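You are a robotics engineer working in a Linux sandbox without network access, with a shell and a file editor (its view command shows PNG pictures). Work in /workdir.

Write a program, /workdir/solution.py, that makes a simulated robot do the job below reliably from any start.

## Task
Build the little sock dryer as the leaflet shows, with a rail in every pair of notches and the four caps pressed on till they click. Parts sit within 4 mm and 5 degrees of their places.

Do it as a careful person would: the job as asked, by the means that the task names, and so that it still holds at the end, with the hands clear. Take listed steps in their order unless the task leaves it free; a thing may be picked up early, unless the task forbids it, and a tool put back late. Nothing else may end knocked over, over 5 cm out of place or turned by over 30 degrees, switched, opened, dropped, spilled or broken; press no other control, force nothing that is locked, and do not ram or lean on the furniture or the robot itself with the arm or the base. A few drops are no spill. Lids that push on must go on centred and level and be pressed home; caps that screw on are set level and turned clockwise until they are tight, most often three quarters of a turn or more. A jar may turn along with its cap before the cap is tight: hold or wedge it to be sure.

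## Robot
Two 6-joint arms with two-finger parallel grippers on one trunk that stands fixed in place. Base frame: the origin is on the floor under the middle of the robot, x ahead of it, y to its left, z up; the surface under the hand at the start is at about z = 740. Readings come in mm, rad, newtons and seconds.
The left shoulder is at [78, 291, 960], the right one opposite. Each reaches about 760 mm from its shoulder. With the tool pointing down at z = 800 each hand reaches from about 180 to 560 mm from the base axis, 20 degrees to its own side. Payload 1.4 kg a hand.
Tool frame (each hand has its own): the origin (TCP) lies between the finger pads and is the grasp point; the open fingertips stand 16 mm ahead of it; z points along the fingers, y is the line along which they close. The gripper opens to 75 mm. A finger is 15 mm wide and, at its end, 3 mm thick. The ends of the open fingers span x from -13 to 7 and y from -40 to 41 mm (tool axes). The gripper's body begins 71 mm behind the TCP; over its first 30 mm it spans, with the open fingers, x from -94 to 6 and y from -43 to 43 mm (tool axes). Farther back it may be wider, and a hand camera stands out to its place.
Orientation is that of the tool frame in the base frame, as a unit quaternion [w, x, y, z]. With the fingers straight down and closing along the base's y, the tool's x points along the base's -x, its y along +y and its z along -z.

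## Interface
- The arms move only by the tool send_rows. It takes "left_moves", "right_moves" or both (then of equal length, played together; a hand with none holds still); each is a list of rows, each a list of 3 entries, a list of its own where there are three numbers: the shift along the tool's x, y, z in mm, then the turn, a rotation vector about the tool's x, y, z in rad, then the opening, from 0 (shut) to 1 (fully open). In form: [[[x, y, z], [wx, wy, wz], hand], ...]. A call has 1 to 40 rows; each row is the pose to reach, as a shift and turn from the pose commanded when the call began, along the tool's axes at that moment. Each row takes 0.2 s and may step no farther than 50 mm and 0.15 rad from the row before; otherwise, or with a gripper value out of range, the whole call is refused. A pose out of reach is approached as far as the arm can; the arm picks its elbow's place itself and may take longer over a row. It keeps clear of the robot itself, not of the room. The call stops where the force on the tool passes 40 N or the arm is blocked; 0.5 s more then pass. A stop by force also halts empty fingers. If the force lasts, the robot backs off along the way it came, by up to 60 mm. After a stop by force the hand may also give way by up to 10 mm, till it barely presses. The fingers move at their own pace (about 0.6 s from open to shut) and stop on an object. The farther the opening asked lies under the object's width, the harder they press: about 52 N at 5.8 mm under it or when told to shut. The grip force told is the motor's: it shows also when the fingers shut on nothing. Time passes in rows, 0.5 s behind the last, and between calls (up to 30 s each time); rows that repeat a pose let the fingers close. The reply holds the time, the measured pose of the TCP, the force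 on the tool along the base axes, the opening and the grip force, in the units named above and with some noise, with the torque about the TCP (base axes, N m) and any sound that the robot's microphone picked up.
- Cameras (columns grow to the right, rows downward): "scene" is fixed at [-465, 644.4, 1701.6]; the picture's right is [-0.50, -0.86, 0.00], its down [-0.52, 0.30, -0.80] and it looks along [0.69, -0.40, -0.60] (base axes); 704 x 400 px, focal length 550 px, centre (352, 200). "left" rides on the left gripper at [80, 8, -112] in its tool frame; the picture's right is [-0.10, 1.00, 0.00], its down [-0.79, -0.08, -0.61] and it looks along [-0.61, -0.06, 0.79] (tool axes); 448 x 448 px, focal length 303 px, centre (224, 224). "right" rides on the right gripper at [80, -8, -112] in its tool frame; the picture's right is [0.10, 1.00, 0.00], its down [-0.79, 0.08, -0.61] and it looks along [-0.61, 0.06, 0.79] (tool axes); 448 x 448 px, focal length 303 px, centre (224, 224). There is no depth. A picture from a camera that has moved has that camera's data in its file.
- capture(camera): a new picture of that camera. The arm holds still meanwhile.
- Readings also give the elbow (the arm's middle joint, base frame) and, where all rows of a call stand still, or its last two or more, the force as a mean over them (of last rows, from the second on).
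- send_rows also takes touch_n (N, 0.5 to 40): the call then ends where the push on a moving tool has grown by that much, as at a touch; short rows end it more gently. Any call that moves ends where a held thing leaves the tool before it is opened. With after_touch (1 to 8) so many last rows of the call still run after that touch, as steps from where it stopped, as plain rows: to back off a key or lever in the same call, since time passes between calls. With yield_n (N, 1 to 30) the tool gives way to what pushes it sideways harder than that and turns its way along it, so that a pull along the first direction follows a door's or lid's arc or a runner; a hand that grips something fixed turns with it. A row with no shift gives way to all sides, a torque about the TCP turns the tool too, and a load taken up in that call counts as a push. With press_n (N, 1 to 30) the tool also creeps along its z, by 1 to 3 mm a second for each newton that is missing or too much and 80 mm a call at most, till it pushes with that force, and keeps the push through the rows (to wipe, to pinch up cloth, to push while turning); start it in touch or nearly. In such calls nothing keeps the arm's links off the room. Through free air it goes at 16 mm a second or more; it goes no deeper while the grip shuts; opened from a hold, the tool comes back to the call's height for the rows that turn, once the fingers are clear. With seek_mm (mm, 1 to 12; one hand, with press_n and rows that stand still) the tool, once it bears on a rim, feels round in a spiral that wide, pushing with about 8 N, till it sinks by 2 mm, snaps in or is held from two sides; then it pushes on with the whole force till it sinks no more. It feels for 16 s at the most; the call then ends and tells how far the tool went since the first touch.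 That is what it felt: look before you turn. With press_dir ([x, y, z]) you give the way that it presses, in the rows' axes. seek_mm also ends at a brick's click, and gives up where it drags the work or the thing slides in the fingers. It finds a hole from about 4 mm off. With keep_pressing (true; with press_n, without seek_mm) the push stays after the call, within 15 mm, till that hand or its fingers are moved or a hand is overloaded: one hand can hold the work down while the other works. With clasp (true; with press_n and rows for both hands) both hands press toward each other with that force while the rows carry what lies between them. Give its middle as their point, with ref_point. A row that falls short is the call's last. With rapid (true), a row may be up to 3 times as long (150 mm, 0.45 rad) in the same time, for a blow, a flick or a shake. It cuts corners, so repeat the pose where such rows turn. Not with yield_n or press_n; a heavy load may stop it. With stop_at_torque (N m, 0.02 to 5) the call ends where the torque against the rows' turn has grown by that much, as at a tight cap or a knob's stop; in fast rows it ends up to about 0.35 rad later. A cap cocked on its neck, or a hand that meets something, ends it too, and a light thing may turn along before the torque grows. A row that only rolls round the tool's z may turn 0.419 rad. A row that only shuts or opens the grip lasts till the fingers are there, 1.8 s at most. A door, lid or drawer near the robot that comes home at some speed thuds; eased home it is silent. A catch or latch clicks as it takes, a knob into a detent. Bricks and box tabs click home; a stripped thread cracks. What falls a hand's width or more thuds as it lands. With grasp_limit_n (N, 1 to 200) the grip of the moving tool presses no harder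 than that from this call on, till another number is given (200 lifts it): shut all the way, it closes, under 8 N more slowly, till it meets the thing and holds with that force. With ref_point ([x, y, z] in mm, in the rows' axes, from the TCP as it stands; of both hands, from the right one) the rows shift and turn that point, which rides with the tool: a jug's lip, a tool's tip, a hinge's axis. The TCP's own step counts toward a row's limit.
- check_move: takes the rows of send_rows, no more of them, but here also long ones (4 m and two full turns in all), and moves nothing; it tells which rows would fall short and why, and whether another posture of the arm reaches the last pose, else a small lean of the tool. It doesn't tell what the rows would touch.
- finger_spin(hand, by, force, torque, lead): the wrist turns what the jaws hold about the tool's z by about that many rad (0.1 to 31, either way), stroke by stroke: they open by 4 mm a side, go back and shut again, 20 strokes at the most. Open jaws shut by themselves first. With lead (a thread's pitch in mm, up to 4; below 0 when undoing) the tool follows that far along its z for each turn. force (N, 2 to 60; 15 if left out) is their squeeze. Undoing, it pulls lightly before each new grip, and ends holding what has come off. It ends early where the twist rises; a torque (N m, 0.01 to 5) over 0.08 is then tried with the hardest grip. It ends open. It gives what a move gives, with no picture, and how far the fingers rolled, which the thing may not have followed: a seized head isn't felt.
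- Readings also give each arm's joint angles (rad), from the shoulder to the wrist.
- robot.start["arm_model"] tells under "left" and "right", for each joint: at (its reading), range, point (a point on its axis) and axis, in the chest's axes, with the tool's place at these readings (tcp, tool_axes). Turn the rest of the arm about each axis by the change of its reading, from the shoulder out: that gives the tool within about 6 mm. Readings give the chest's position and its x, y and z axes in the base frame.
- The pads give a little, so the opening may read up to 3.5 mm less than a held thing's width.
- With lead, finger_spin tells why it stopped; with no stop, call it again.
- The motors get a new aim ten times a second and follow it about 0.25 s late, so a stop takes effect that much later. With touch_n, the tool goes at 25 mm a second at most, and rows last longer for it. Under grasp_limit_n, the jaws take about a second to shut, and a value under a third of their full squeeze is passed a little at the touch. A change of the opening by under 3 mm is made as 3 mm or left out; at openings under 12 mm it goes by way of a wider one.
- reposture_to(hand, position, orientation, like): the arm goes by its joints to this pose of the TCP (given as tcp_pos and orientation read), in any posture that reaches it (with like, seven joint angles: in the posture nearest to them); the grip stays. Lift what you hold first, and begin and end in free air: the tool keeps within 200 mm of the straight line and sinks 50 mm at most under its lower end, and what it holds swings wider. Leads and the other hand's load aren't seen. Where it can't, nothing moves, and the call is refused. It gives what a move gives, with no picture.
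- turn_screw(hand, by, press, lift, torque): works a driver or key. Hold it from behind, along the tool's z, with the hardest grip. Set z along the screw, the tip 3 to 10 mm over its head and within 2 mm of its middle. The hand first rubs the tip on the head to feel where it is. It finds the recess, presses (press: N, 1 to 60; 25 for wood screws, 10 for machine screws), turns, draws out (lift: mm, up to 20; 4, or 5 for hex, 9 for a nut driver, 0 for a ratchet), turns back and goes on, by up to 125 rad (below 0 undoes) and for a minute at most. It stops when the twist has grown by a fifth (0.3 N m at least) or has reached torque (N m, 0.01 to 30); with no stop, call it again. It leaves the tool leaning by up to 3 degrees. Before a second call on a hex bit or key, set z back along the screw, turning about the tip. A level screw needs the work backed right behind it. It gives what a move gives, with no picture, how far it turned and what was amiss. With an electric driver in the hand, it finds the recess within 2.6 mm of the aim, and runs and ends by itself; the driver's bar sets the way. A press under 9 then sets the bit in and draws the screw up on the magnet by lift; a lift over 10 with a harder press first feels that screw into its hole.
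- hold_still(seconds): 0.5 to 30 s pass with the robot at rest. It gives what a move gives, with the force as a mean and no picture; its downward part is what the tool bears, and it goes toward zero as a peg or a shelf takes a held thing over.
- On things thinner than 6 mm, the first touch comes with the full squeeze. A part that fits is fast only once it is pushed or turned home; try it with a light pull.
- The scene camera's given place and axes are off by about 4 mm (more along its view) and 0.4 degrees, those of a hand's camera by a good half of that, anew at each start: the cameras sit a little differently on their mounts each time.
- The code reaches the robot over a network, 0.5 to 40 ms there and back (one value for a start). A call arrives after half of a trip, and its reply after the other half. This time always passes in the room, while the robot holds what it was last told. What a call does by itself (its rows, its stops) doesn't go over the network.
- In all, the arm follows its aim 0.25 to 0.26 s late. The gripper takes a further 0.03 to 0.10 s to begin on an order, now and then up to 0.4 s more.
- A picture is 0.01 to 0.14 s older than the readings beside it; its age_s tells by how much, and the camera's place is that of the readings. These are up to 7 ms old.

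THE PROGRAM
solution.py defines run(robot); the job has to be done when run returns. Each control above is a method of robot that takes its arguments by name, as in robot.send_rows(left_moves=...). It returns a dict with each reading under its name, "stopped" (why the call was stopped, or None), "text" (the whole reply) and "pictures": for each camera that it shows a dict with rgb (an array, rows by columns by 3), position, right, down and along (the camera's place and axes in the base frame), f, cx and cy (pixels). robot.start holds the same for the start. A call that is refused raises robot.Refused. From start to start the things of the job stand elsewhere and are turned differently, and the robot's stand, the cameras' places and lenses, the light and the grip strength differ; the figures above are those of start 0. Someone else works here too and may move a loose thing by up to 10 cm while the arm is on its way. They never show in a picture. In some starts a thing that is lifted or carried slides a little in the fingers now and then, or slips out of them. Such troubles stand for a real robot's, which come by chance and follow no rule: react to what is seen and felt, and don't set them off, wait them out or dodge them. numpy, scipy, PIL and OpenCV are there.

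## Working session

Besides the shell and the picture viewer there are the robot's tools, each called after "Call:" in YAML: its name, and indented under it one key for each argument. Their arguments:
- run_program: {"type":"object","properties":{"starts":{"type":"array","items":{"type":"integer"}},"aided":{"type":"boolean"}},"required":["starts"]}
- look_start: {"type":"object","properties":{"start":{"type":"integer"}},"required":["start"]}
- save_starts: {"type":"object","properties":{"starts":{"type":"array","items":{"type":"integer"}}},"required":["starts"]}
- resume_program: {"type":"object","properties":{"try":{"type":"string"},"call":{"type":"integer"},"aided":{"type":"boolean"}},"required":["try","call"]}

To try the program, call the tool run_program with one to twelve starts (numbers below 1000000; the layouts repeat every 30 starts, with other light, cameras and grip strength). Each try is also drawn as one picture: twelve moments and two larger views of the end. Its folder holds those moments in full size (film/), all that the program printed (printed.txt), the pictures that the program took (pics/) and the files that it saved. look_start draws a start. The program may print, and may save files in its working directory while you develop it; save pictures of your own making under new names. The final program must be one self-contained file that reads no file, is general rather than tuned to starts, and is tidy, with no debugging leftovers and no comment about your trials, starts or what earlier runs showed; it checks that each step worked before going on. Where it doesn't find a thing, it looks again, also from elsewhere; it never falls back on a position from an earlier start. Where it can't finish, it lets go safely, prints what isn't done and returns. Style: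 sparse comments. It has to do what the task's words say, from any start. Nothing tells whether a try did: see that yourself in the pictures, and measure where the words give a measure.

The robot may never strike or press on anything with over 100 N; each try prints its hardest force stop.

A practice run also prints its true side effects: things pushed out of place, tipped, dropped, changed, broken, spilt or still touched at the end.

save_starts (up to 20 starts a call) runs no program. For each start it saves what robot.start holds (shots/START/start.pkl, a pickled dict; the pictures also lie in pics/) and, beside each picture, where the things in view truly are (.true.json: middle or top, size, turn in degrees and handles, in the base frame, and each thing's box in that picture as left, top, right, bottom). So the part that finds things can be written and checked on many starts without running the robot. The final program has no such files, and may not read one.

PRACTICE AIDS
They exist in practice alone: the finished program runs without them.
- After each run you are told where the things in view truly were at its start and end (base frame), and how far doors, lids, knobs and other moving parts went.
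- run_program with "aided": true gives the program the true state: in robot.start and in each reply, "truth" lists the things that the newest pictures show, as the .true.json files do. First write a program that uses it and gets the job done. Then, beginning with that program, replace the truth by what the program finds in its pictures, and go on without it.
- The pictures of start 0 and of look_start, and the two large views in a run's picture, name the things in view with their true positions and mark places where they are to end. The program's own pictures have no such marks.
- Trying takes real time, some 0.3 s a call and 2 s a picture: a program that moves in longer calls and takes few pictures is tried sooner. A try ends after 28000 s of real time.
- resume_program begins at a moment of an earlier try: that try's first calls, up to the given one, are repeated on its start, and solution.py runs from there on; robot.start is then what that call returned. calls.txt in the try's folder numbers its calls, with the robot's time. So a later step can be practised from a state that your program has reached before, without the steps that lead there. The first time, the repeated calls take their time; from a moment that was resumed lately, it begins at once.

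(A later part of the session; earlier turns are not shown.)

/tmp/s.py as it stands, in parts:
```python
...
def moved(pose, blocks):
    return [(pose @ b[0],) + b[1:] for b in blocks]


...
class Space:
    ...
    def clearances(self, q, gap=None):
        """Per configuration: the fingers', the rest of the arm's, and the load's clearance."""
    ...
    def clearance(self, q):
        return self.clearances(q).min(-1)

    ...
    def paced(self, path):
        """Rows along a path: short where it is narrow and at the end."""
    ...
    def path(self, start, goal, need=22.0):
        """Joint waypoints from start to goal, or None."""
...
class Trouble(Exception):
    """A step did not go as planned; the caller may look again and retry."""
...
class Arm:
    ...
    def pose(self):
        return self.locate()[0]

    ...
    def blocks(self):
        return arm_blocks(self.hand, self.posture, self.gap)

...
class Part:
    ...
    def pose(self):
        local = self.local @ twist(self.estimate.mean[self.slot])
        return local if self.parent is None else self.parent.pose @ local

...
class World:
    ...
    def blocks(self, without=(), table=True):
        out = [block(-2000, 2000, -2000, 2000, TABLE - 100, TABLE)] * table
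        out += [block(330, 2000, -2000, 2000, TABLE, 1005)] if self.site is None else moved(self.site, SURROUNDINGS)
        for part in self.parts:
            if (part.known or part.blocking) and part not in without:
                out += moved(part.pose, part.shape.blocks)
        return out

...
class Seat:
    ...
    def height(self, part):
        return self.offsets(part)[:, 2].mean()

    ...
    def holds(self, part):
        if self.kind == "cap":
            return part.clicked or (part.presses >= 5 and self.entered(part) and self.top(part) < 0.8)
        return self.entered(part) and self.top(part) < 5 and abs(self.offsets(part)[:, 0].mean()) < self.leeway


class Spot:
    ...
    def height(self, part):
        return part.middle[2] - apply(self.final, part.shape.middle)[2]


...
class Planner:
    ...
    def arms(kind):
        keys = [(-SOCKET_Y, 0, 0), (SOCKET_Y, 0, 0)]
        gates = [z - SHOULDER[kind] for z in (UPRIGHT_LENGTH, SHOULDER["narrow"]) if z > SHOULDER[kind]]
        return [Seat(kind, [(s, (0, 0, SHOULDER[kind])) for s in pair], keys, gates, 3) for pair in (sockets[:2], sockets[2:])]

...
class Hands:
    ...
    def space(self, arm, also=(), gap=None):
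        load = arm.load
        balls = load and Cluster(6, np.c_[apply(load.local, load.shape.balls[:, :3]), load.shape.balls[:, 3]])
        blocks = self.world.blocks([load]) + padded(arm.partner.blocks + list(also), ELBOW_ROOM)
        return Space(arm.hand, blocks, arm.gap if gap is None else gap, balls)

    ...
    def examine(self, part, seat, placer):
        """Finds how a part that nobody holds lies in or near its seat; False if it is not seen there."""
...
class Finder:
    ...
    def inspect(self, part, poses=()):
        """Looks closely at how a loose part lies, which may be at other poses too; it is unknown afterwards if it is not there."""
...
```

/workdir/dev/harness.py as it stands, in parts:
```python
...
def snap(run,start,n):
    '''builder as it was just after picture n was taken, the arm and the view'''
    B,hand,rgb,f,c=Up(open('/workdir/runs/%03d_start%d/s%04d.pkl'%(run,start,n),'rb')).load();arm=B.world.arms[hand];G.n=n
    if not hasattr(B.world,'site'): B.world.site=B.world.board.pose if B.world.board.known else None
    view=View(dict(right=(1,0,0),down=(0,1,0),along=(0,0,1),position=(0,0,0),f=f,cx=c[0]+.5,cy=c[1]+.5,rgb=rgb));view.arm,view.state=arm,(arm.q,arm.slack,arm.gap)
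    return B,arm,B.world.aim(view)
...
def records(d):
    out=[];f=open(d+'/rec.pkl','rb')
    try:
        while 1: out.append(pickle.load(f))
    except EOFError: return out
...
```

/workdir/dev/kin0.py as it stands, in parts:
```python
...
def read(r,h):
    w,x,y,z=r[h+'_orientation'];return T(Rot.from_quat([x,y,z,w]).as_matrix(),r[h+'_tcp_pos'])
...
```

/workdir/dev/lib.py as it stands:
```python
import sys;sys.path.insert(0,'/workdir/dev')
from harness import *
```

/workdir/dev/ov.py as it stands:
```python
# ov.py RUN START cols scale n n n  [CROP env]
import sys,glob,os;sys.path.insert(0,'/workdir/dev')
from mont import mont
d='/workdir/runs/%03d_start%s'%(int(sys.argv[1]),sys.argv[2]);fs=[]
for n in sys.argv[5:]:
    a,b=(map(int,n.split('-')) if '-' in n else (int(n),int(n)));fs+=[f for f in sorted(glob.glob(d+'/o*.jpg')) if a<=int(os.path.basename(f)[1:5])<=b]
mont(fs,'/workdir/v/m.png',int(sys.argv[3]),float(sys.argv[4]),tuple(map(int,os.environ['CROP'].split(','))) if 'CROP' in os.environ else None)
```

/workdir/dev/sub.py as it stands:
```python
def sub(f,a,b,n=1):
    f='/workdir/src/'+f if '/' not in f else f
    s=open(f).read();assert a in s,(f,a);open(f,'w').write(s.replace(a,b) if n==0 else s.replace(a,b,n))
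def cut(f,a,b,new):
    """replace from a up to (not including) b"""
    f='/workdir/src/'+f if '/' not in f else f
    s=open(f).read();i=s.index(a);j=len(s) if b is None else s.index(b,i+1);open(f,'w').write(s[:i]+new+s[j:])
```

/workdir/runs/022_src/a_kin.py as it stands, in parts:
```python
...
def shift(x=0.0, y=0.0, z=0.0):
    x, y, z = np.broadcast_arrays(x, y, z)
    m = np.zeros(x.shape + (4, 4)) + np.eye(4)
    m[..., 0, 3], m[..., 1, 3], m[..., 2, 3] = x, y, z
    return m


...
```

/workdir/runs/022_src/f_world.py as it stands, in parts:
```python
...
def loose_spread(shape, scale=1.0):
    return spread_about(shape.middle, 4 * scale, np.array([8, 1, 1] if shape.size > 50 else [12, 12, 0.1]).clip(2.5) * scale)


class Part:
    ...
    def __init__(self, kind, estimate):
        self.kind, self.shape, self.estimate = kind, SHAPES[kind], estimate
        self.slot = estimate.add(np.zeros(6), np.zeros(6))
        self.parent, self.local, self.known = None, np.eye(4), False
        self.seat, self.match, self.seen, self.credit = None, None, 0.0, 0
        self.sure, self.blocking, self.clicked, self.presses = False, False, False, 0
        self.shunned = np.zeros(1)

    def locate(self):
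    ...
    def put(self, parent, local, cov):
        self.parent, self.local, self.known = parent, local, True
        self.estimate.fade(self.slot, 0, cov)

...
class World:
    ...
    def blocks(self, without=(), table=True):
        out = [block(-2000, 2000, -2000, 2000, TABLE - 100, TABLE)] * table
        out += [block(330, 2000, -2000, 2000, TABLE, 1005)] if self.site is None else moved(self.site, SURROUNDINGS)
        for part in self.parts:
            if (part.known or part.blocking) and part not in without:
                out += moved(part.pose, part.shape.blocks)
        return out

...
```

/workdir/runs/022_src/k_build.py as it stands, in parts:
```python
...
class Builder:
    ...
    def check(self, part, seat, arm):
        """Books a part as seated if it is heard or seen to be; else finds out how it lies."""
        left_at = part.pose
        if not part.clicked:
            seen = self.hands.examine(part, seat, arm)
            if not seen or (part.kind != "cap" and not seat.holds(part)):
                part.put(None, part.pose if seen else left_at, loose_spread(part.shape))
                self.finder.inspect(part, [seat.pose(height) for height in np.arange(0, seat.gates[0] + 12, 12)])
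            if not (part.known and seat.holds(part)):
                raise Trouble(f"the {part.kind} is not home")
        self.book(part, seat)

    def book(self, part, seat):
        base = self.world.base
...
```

```bash
cd /workdir && ls runs/022_start97/o02[56]* ; python3 dev/ov.py 022 97 3 0.5 248 259 260 262 265 267; cat > /tmp/t.py <<'E'
exec(open('/workdir/dev/lib.py').read())
for s,ns,h in ((102,(26,27,28,29),'left'),(93,(482,483,484,485,488,489),'right')):
    for n,k,a,r in records('/workdir/runs/022_start%d'%s):
        if n in ns and h+'_tcp_pos' in r: print(s,n,k,np.array(r[h+'_tcp_pos']),np.array(r[h+'_contact_force']),np.array(r[h+'_joint angles'])*57.3,len(a.get(h+'_moves',[])))
        if n in ns and r.get('stopped'): print(r['text'][:600]);print(np.array([m[0] for m in a[h+'_moves']]))
E
python3 /tmp/t.py
```

```text
runs/022_start97/o0259.jpg
runs/022_start97/o0260.jpg
runs/022_start97/o0262.jpg
runs/022_start97/o0266.jpg
runs/022_start97/o0268.jpg
102 26 send_rows [537.   83.6 804.3] [-4.6  2.2  0.7] [ 28.4  74.6   0.   25.6  75.7  89.2 -61.4] 38
102 28 send_rows [531.8  86.8 763.3] [ 3.8 -2.2 -0.9] [ 28.7  79.8   0.   24.7  74.4  90.3 -62. ] 5
clock: 81.6
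left_tcp_pos: [531.8, 86.8, 763.3]
left_orientation: [0.008, 0.711, 0.703, 0.005]
left_contact_force: [3.8, -2.2, -0.9]
left_ft_torque: [0.05, -0.03, -0.03]
left_finger_gap: 32.6
left_grip_force: 0.1
left_joint angles: [0.501, 1.393, 0.0, 0.431, 1.299, 1.576, -1.082]
left_elbow: [305.0, 166.0, 1007.0]
right_tcp_pos: [261.8, -401.5, 1120.3]
right_orientation: [0.311, 0.215, 0.922, -0.078]
right_contact_force: [0.2, -0.7, 1.2]
right_ft_torque: [-0.02, 0.02, -0.03]
right_finger_gap: 74.9
right_grip_force: 0.1
right_joint angles: [-0.459, -0.45, 0.0, 1.672, 1.267, 1.58, -0.003]
right_e
[[-1.3  3.1  3.1]
 [-2.7  4.3  9.2]
 [-4.   4.8 15.4]
 [-5.   5.  21.6]
 [-5.   5.  21.6]]
102 29 reposture_to [536.   84.9 771.8] [ 1.4 -0.1  2.3] [ 28.6  79.1   0.   24.1  74.4  90.1 -62. ] 0
93 482 send_rows [ 428.7 -261.7  806.3] [ 0.2 -0.2  3. ] [ 11.6  16.6   0.  137.4 -11.7 107.4  18.5] 32
93 484 send_rows [ 438.7 -263.   801.8] [ 2.3  0.6 -1.4] [ 11.1  19.    0.  135.8 -13.2 107.5  18.1] 4
clock: 1149.0
left_tcp_pos: [272.5, 400.3, 1127.8]
left_orientation: [0.33, -0.219, 0.916, 0.067]
left_contact_force: [0.3, -0.7, 0.3]
left_ft_torque: [0.0, 0.01, 0.0]
left_finger_gap: 32.3
left_grip_force: 0.0
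left_joint angles: [-0.452, -0.436, 0.0, 1.648, 1.243, 1.56, 0.021]
left_elbow: [-21.9, 259.9, 1199.2]
right_tcp_pos: [438.7, -263.0, 801.8]
right_orientation: [0.35, 0.106, 0.929, -0.056]
right_contact_force: [2.3, 0.6, -1.4]
right_ft_torque: [-0.02, -0.01, 0.02]
right_finger_gap: 32.5
right_grip_force: 0.0
right_joint angles: [0.194, 0.332, 0.0, 2.37, -0.23, 1.876, 0.316]
right_elbow:
[[-16.2   2.2   8.1]
 [-16.1   1.3  14.3]
 [-16.    0.5  20.6]
 [-16.    0.5  20.6]]
93 485 reposture_to [ 437.7 -263.4  802.2] [-0.7 -0.7  0. ] [ 11.1  18.8   0.  135.9 -12.9 107.5  18.1] 0
93 488 send_rows [ 440.7 -269.8  792.8] [-3.4 -0.3  1.9] [ 10.   21.1   0.  135.5 -14.6 107.1  17.2] 4
93 489 send_rows [ 457.4 -273.7  773. ] [-3.6 -0.1  1.8] [  8.9  27.4   0.  132.4 -18.2 106.4  16.3] 7
```

View /workdir/v/m.png

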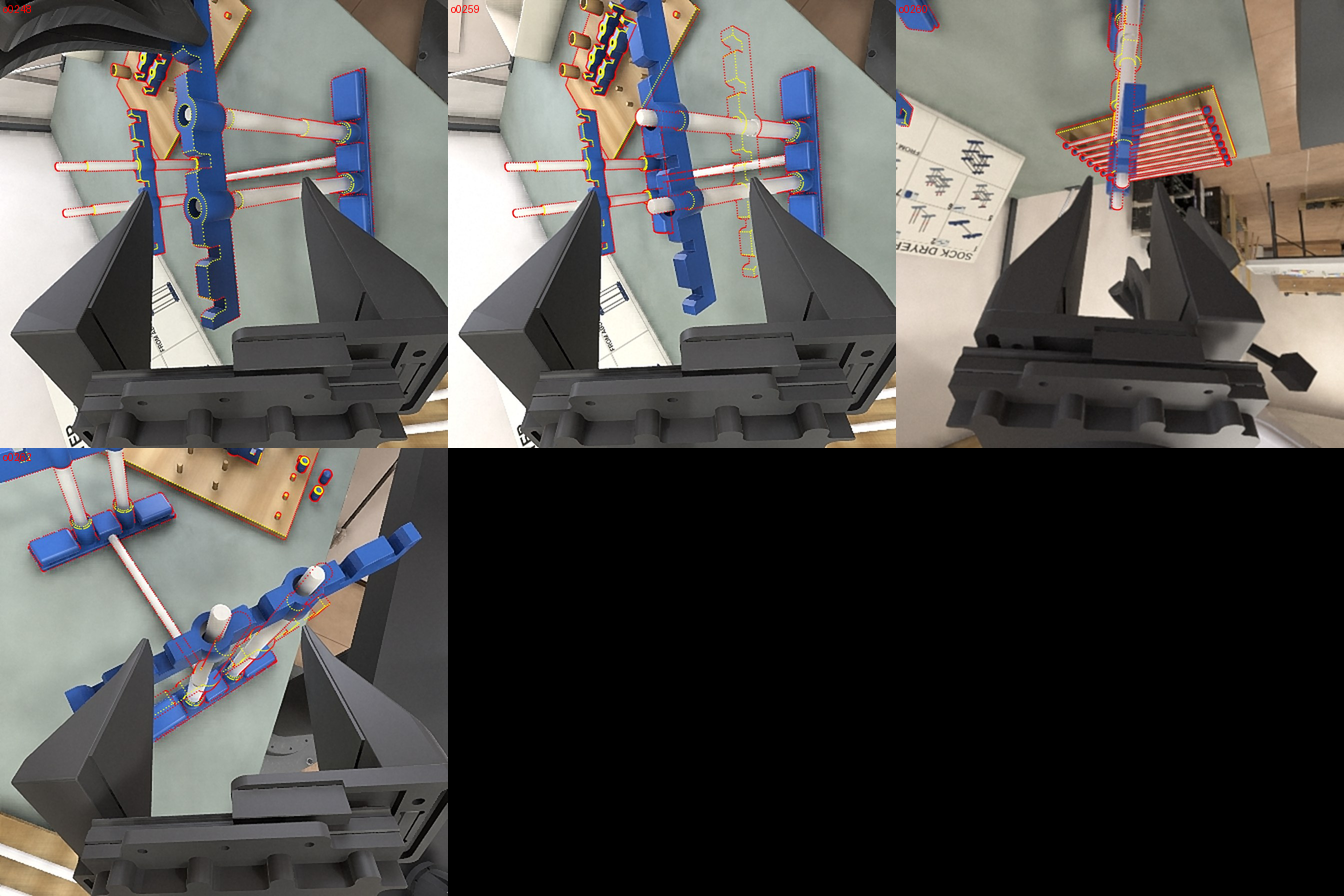

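```bash
cd /workdir && cat > /tmp/t.py <<'E'
exec(open('/workdir/dev/lib.py').read())
for s,n in ((102,27),(102,37),(93,483),(93,487)):
    B,arm,view=snap(22,s,n)
    print(s,'cmd-q',(arm.command-arm.q)*1000,'lag',arm.lag*1000,sep='\n')
    print('cmd',fk(arm.hand,arm.command)[:3,3],'read',fk(arm.hand,arm.q)[:3,3],'true',arm.pose[:3,3],'q',arm.q*57.3)
    if s==93: m=B.move;print(m.part.pose[:3,3],m.part.pose[:3,2],m.standoff,B.hands.space(arm).clearances(arm.posture))
E
python3 /tmp/t.py; python3 dev/ov.py 022 93 2 0.6 483 487
```

```text
102
cmd-q
[ -7.7  20.2 -10.8  12.5  -6.   -7.7]
lag
[[ 4.7 14.3 13.1  8.3 11.4  9.2]
 [ 8.  10.6 10.1 14.4  4.5  7.8]]
cmd [532.1  80.7 797. ] read [537.3  83.4 804.6] true [533.3  99.6 801.8] q [-28.4  74.3 -64.  -14.6  -0.7 -61.4]
102
cmd-q
[ -6.5  26.4 -23.9  14.3   9.7   5.9]
lag
[[ 4.8 20.2 11.9 10.2 13.2  8.1]
 [ 7.2 16.4 16.6 14.3  7.2  8.2]]
cmd [537.2  97.8 801.6] read [538.9  99.1 808.7] true [528.8 116.2 802.7] q [-22.5  59.2 -35.9 -33.  -14.4 -66.6]
93
cmd-q
[  2.9  18.6   9.7 -13.9  -6.1  -5.7]
lag
[[ 4.8 18.1 11.2 16.9  8.1  9.7]
 [ 9.1 10.7 24.2 14.7  7.3  7.6]]
cmd [ 424.6 -262.1  798.8] read [ 428.4 -261.6  806.2] true [ 423.6 -261.1  804.2] q [  11.6   16.6   47.5 -101.8  -17.4  -18.5]
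[ 458.9 -273.1  750.9] [0. 0. 1.] 32.0 [[ 2.3 38.8 40. ]]
93
cmd-q
[ 0.6 15.1  5.9 -8.3 -8.2  2. ]
lag
[[ 4.8 16.1  8.8 16.9  8.1  9.7]
 [ 9.1 10.7 24.2 11.6  8.1  7.6]]
cmd [ 424.9 -268.1  798.9] read [ 427.9 -266.3  804.6] true [ 423.1 -263.7  802.2] q [  11.    16.8   47.8 -102.4  -17.5  -18.1]
[ 458.9 -273.1  750.9] [0. 0. 1.] 32.0 [[ 2.3 36.2 40. ]]
```

View /workdir/v/m.png

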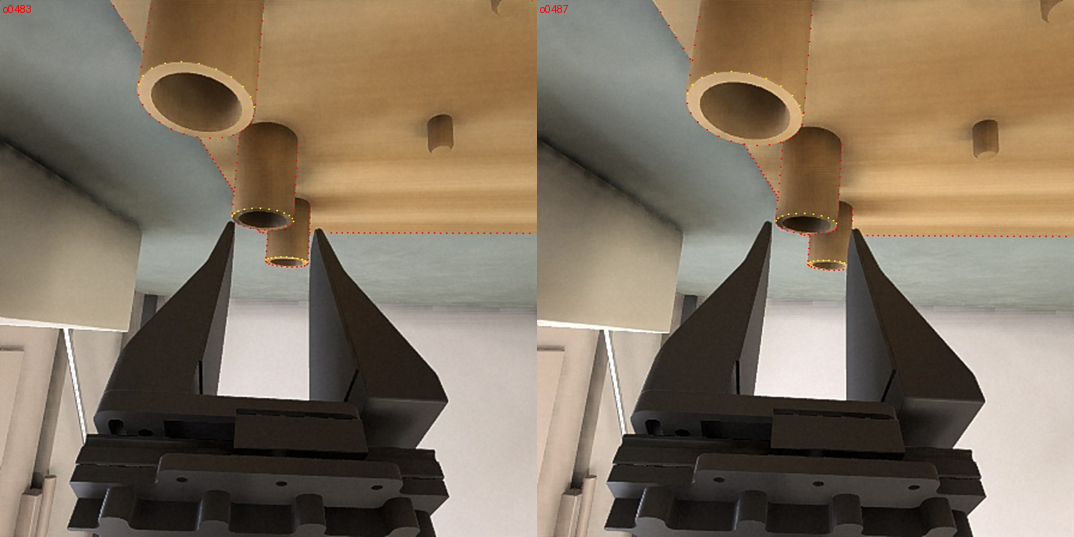

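```bash
cd /workdir && python3 - <<'E'
exec(open('dev/sub.py').read())
sub('src/f_world.py','''        self.shunned = np.zeros(1)
''','''        self.shunned, self.other_poses = np.zeros(1), []
''')
sub('src/f_world.py','''                out += moved(part.pose, part.shape.blocks)
''','''                out += [b for pose in [part.pose, *part.other_poses] for b in moved(pose, part.shape.blocks)]
''')
cut('src/k_build.py','''        left_at = part.pose
        if not part.clicked:''','''        self.book(part, seat)

    def book''','''        left_at, height = part.pose, max(seat.height(part), 0)
        if not part.clicked:
            part.other_poses = shift(z=-np.linspace(0, height, int(height / 30) + 2)) @ left_at if height > 8 else []
            seen = self.hands.examine(part, seat, arm)
            if not seen or (part.kind != "cap" and not seat.holds(part)):
                part.put(None, part.pose if seen else left_at, loose_spread(part.shape))
                self.finder.inspect(part, [seat.pose(height) for height in np.arange(0, seat.gates[0] + 12, 12)])
            part.other_poses = []
            if not (part.known and seat.holds(part)):
                raise Trouble(f"the {part.kind} is not home")
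''')
E
sed -n 1,60p src/a_kin.py; X="see |travel" W=150 dev/lg 022 102 600 680;  X="see |travel|guess" W=150 dev/lg 022 95 625 690
```

```text
"""Builds the little sock dryer with two soft arms and their hand cameras. Units: mm, rad, N."""
import copy
from contextlib import contextmanager, suppress

import cv2
import numpy as np
from scipy.linalg import block_diag
from scipy.spatial.transform import Rotation

PI = np.pi
DEG = PI / 180
RNG = np.random.default_rng(1)
TABLE = 740.0


# ---------------------------------------------------------------- poses (4 x 4, stackable)

def shift(x=0.0, y=0.0, z=0.0):
    x, y, z = np.broadcast_arrays(x, y, z)
    m = np.zeros(x.shape + (4, 4)) + np.eye(4)
    m[..., 0, 3], m[..., 1, 3], m[..., 2, 3] = x, y, z
    return m


def shift_by(v):
    return shift(*np.moveaxis(np.asarray(v, float), -1, 0))


def rot(axis, angle):
    c, s = np.cos(angle), np.sin(angle)
    i, j = (axis + 1) % 3, (axis + 2) % 3
    m = np.zeros(np.shape(angle) + (4, 4)) + np.eye(4)
    m[..., i, i], m[..., i, j], m[..., j, i], m[..., j, j] = c, -s, s, c
    return m


def inv(m):
    out = np.zeros(m.shape) + np.eye(4)
    out[..., :3, :3] = np.swapaxes(m[..., :3, :3], -1, -2)
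    out[..., :3, 3] = -(out[..., :3, :3] @ m[..., :3, 3:])[..., 0]
    return out


def apply(m, points):
    points = np.asarray(points, float)
    if points.ndim == 1:
        return m[..., :3, :3] @ points + m[..., :3, 3]
    return points @ np.swapaxes(m[..., :3, :3], -1, -2) + m[..., None, :3, 3]


def twist(d):
    d = np.asarray(d, float)
    m = shift_by(d[..., :3])
    m[..., :3, :3] = Rotation.from_rotvec(d[..., 3:].reshape(-1, 3)).as_matrix().reshape(d.shape[:-1] + (3, 3))
    return m


def untwist(m):
    turn = Rotation.from_matrix(m[..., :3, :3].reshape(-1, 3, 3)).as_rotvec().reshape(m.shape[:-2] + (3,))
    return np.concatenate([m[..., :3, 3], turn], -1)
[601] CHECKPOINT cap clock 1372 real 1767 cpu 258
[601] MOVE left ca0 cost 6.1 w 17 tilt 50>50 at [-6.6 6.6 15.5] to [332.6 164.4 989.7]
[605] TROUBLE the cap is not where it was
[616] guess cap 0.00/0 [ 355.8 -308.4 760.5] [-0. 0. 1.] yaw 0
[616] guess cap 0.00/0 [ 355.8 -308.4 760.5] [-0. 0. 1.] yaw 0
[616] guess cap 0.00/0 [ 355.8 -308.4 760.5] [-0. 0. 1.] yaw 0
[616] guess cap 0.02/6 [ 352.3 -303.9 780.9] [0. 0.2 1. ] yaw -0
[616] guess cap 0.44/139 [ 305.6 -215.6 750.9] [ 0. -0.2 1. ] yaw -141
[616] guess cap 0.48/159 [ 305.5 -211.3 748.3] [-1. 0. 0.2] yaw -148
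[616] guess cap 0.78/253 [ 304.4 -213.5 750.6] [ 0.5 0.1 -0.9] yaw 131
[616] cap ways [ 41.6 39.8 60.1 69.5 84.8 79.9 83.8 65.5 53. 50.6 61.8 127.8 89.6]
[616] cap 0.97 0.38 -0.75
[616] MOVE right ca0 cost 20.0 w 17 tilt 40>100 at [-0. -9.4 3.8] to [332.3 164.8 989.8]
[626] take at [ 1.1 -1.7 -3.4 0.2 -0.5 -0.5]
[627] gap 16.3 16.8
[632] doubt 1.18 misfit [ 3.7 1.1 24.6 -0. -0.1 -0.9]
[633] watch expects 0.61 of 17
[634] doubt 0.46 misfit [ 3.5 -0. 23.4 -0. -0.4 -1.4]
[636] settle 0.39 [-0.2 0. 14.2 -0. -0.4 0.3]
[637] push to 2.2 F 0 [-0.6 0.1 2.1 -0. -0. -0.1] f [0. 0.3 2. ]
[638] STOPPED stopped in row 5 (right hand): the arm was blocked (hand on something outside); the commanded pose is now the measured one
[638] REPLY stopped in row 5 (right hand) the arm was blocked (hand on something outside); the commanded pose is now the measured one
[640] STOPPED stopped in row 5 (right hand): the arm was blocked (hand on something outside); the commanded pose is now the measured one
[640] REPLY stopped in row 5 (right hand) the arm was blocked (hand on something outside); the commanded pose is now the measured one
[642] STOPPED stopped in row 6 (right hand): the arm was blocked (hand on something outside); the commanded pose is now the measured one
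[642] REPLY stopped in row 6 (right hand) the arm was blocked (hand on something outside); the commanded pose is now the measured one
[647] examine 2.35 [-0.1 -0.1 1. 0. 0.1 0. ] [1.]
[648] examine 2.05 [-0.1 -0.2 1. 0. 0.1 0. ] [1.]
[650] watch expects 0.94 of 16
[651] examine 0.65 [-0.3 -0.2 1.3 0. 0.1 0.1] [1.3]
[651] TROUBLE the cap is not home
[651] MOVE left ca0 cost 12.6 w 17 tilt 10>10 at [-4.1 -1.1 20.4] to [332.6 164.7 989.7]
[658] take at [-0. 0.6 0.7 -0.1 -0.3 0.2]
[659] gap 16.3 16.8
[660] push to 0.4 F 8 [-0.2 -0.5 -0.6 -0. -0. 0.1] f [ 1.7 -1.9 9.3]
[661] push to -1.6 F 11 [ 0.6 -0.2 -1.4 -0. -0.3 0.2] f [ 0.6 -1.3 14.5]
[662] REPLY heard snap
[662] push to -2.4 F 14 [ 1. -0.7 -2.2 0. -0.3 -0.2] f [-2.1 0.6 13.9]
[665] CHECKPOINT rail clock 1543 real 1919 cpu 273
[665] MOVE left ra2 cost 1.5 w 8 tilt 28>24 at [-4.7 0. 4.5] to [490.2 154.5 980.1]
[670] take at [-0.7 0.5 -0.4 0. -0.1 0.2]
[671] gap 6.7 8
[675] doubt 2.14 misfit [ 0.9 1.4 28.1 0. 0.2 0. ]
[677] watch expects 0.80 of 17
[678] doubt 0.57 misfit [ 0.4 1.3 26.6 -0. 0.6 0. ]
[680] settle 0.67 [ 0.4 -0.3 16.6 0. 0.3 -0. ]
[629] take at [-0.5 0.3 -0.8 0.1 -0.2 0.1]
[630] gap 15.8 16.8
[634] doubt 1.47 misfit [ 0.7 -2.8 28.4 -0. 0. 0.6]
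[635] watch expects 1.07 of 17
[636] doubt 1.38 misfit [ 0.9 -3. 28.4 -0. 0. 0.7]
[637] watch expects 0.90 of 16
[638] doubt 1.35 misfit [ 1. -3. 28.4 -0. 0. 0.6]
[639] watch expects 0.84 of 16
[640] doubt 0.81 misfit [ 0.8 -3.2 23.6 -0. -0. 0.6]
[641] watch expects 0.76 of 16
[642] doubt 0.65 misfit [ 0.2 -3. 23.2 -0. 0.3 0.1]
[643] settle 0.41 [ 0.3 -0.1 13.8 -0. 0.1 0.2]
[644] push to 1.8 F 0 [ 0.5 0.6 5.2 0. -0. 0.3] f [3.6 0.9 1.6]
[645] push to 1.0 F 0 [ 1. -0.6 1.3 -0. -0. -0. ] f [0.9 0.1 0.3]
[646] push to 0.3 F 8 [-1.1 -2.2 -6.4 -0. 0.8 -0.9] f [-0.4 -0.8 8.3]
[647] STOPPED stopped in row 7 (right hand): the arm was blocked; the commanded pose is now the measured one
[647] REPLY stopped in row 7 (right hand) the arm was blocked; the commanded pose is now the measured one
[649] STOPPED stopped in row 8 (right hand): the arm was blocked; the commanded pose is now the measured one
[649] REPLY stopped in row 8 (right hand) the arm was blocked; the commanded pose is now the measured one
[651] STOPPED stopped in row 10 (right hand): the arm was blocked; the commanded pose is now the measured one
[651] REPLY heard snap
[651] REPLY stopped in row 10 (right hand) the arm was blocked; the commanded pose is now the measured one
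[655] CHECKPOINT cap clock 1549 real 1919 cpu 309
[655] MOVE right ca3 cost 12.2 w 17 tilt 21>70 at [ -0. -10.3 12.1] to [640.7 -72.2 989.6]
[659] take at [-0.1 0.5 0.4 0.2 -0.2 0.1]
[660] gap 15.8 16.8
[664] doubt 1.30 misfit [-0.6 0.2 27.8 -0. -0.1 1. ]
[666] watch expects 0.80 of 17
[667] doubt 0.56 misfit [-0.6 -0.2 27.6 -0. -0.2 1. ]
[670] settle 0.80 [ 0.5 -0.1 16. 0. -0.1 0.6]
[671] push to 4.0 F 0 [ 0.5 -0.8 8.4 0. -0.1 0.3] f [2.8 0.2 1.5]
[672] push to 1.0 F 0 [ 0.8 0.8 2.8 0. -0.3 0.2] f [-0.5 -0.3 1.3]
[673] push to 1.0 F 8 [-0.8 -0.9 -1.7 -0. 0.2 -0.3] f [1.1 0.5 5.9]
[674] STOPPED stopped in row 7 (right hand): the arm was blocked; the commanded pose is now the measured one
[674] REPLY stopped in row 7 (right hand) the arm was blocked; the commanded pose is now the measured one
[676] STOPPED stopped in row 5 (right hand): the arm was blocked; the commanded pose is now the measured one
[676] REPLY stopped in row 5 (right hand) the arm was blocked; the commanded pose is now the measured one
[678] STOPPED stopped in row 8 (right hand): the arm was blocked; the commanded pose is now the measured one
[678] REPLY heard snap
[678] REPLY stopped in row 8 (right hand) the arm was blocked; the commanded pose is now the measured one
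[682] CHECKPOINT cap clock 1605 real 1985 cpu 312
[682] MOVE right ca1 cost 9.0 w 17 tilt 40>40 at [-2.2 -8.1 17.1] to [429.8 91.1 989.6]
[689] take at [ 1.8 0.4 -0.1 -0.5 -0.8 0. ]
[690] gap 16.6 16.8
```

```bash
cd /workdir && python3 - <<'E'
exec(open('dev/sub.py').read())
sub('src/k_build.py','[seat.pose(height) for height in np.arange(0, seat.gates[0] + 12, 12)]','[seat.pose(h) for h in np.arange(0, seat.gates[0] + 12, 12)]')
E
cat > /tmp/t.py <<'E'
exec(open('/workdir/dev/lib.py').read())
B,arm,view=snap(22,97,259);W=B.world
for p in W.parts: p.other_poses=[]
m=B.move;part,seat=m.part,m.seat
n0=len(W.blocks())
left_at=seat.pose(113);height=113
part.other_poses = shift(z=-np.linspace(0, height, int(height / 30) + 2)) @ left_at if height > 8 else []
print(n0,len(W.blocks()))
for a in W.arms.values():
    S=B.hands.space(a);t=time.time();p=S.path(a.posture,PARKED[a.hand]);print(a.hand,S.clearances(a.posture),p and len(p),p and S.clearance(S.paced(p)).min(),time.time()-t)
E
python3 /tmp/t.py; timeout 300 python3 dev/fake.py 3 2>&1 | tail -2; cp -r src runs/023_src
```

```text
122 167
left [[40. 40. 40.]] 2 40.0 0.026645898818969727
right [[29. 40. 40.]] 2 32.16843374397471 0.020131826400756836
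Not in place: 2 x narrow arm
Not in place: 4 x cap
```

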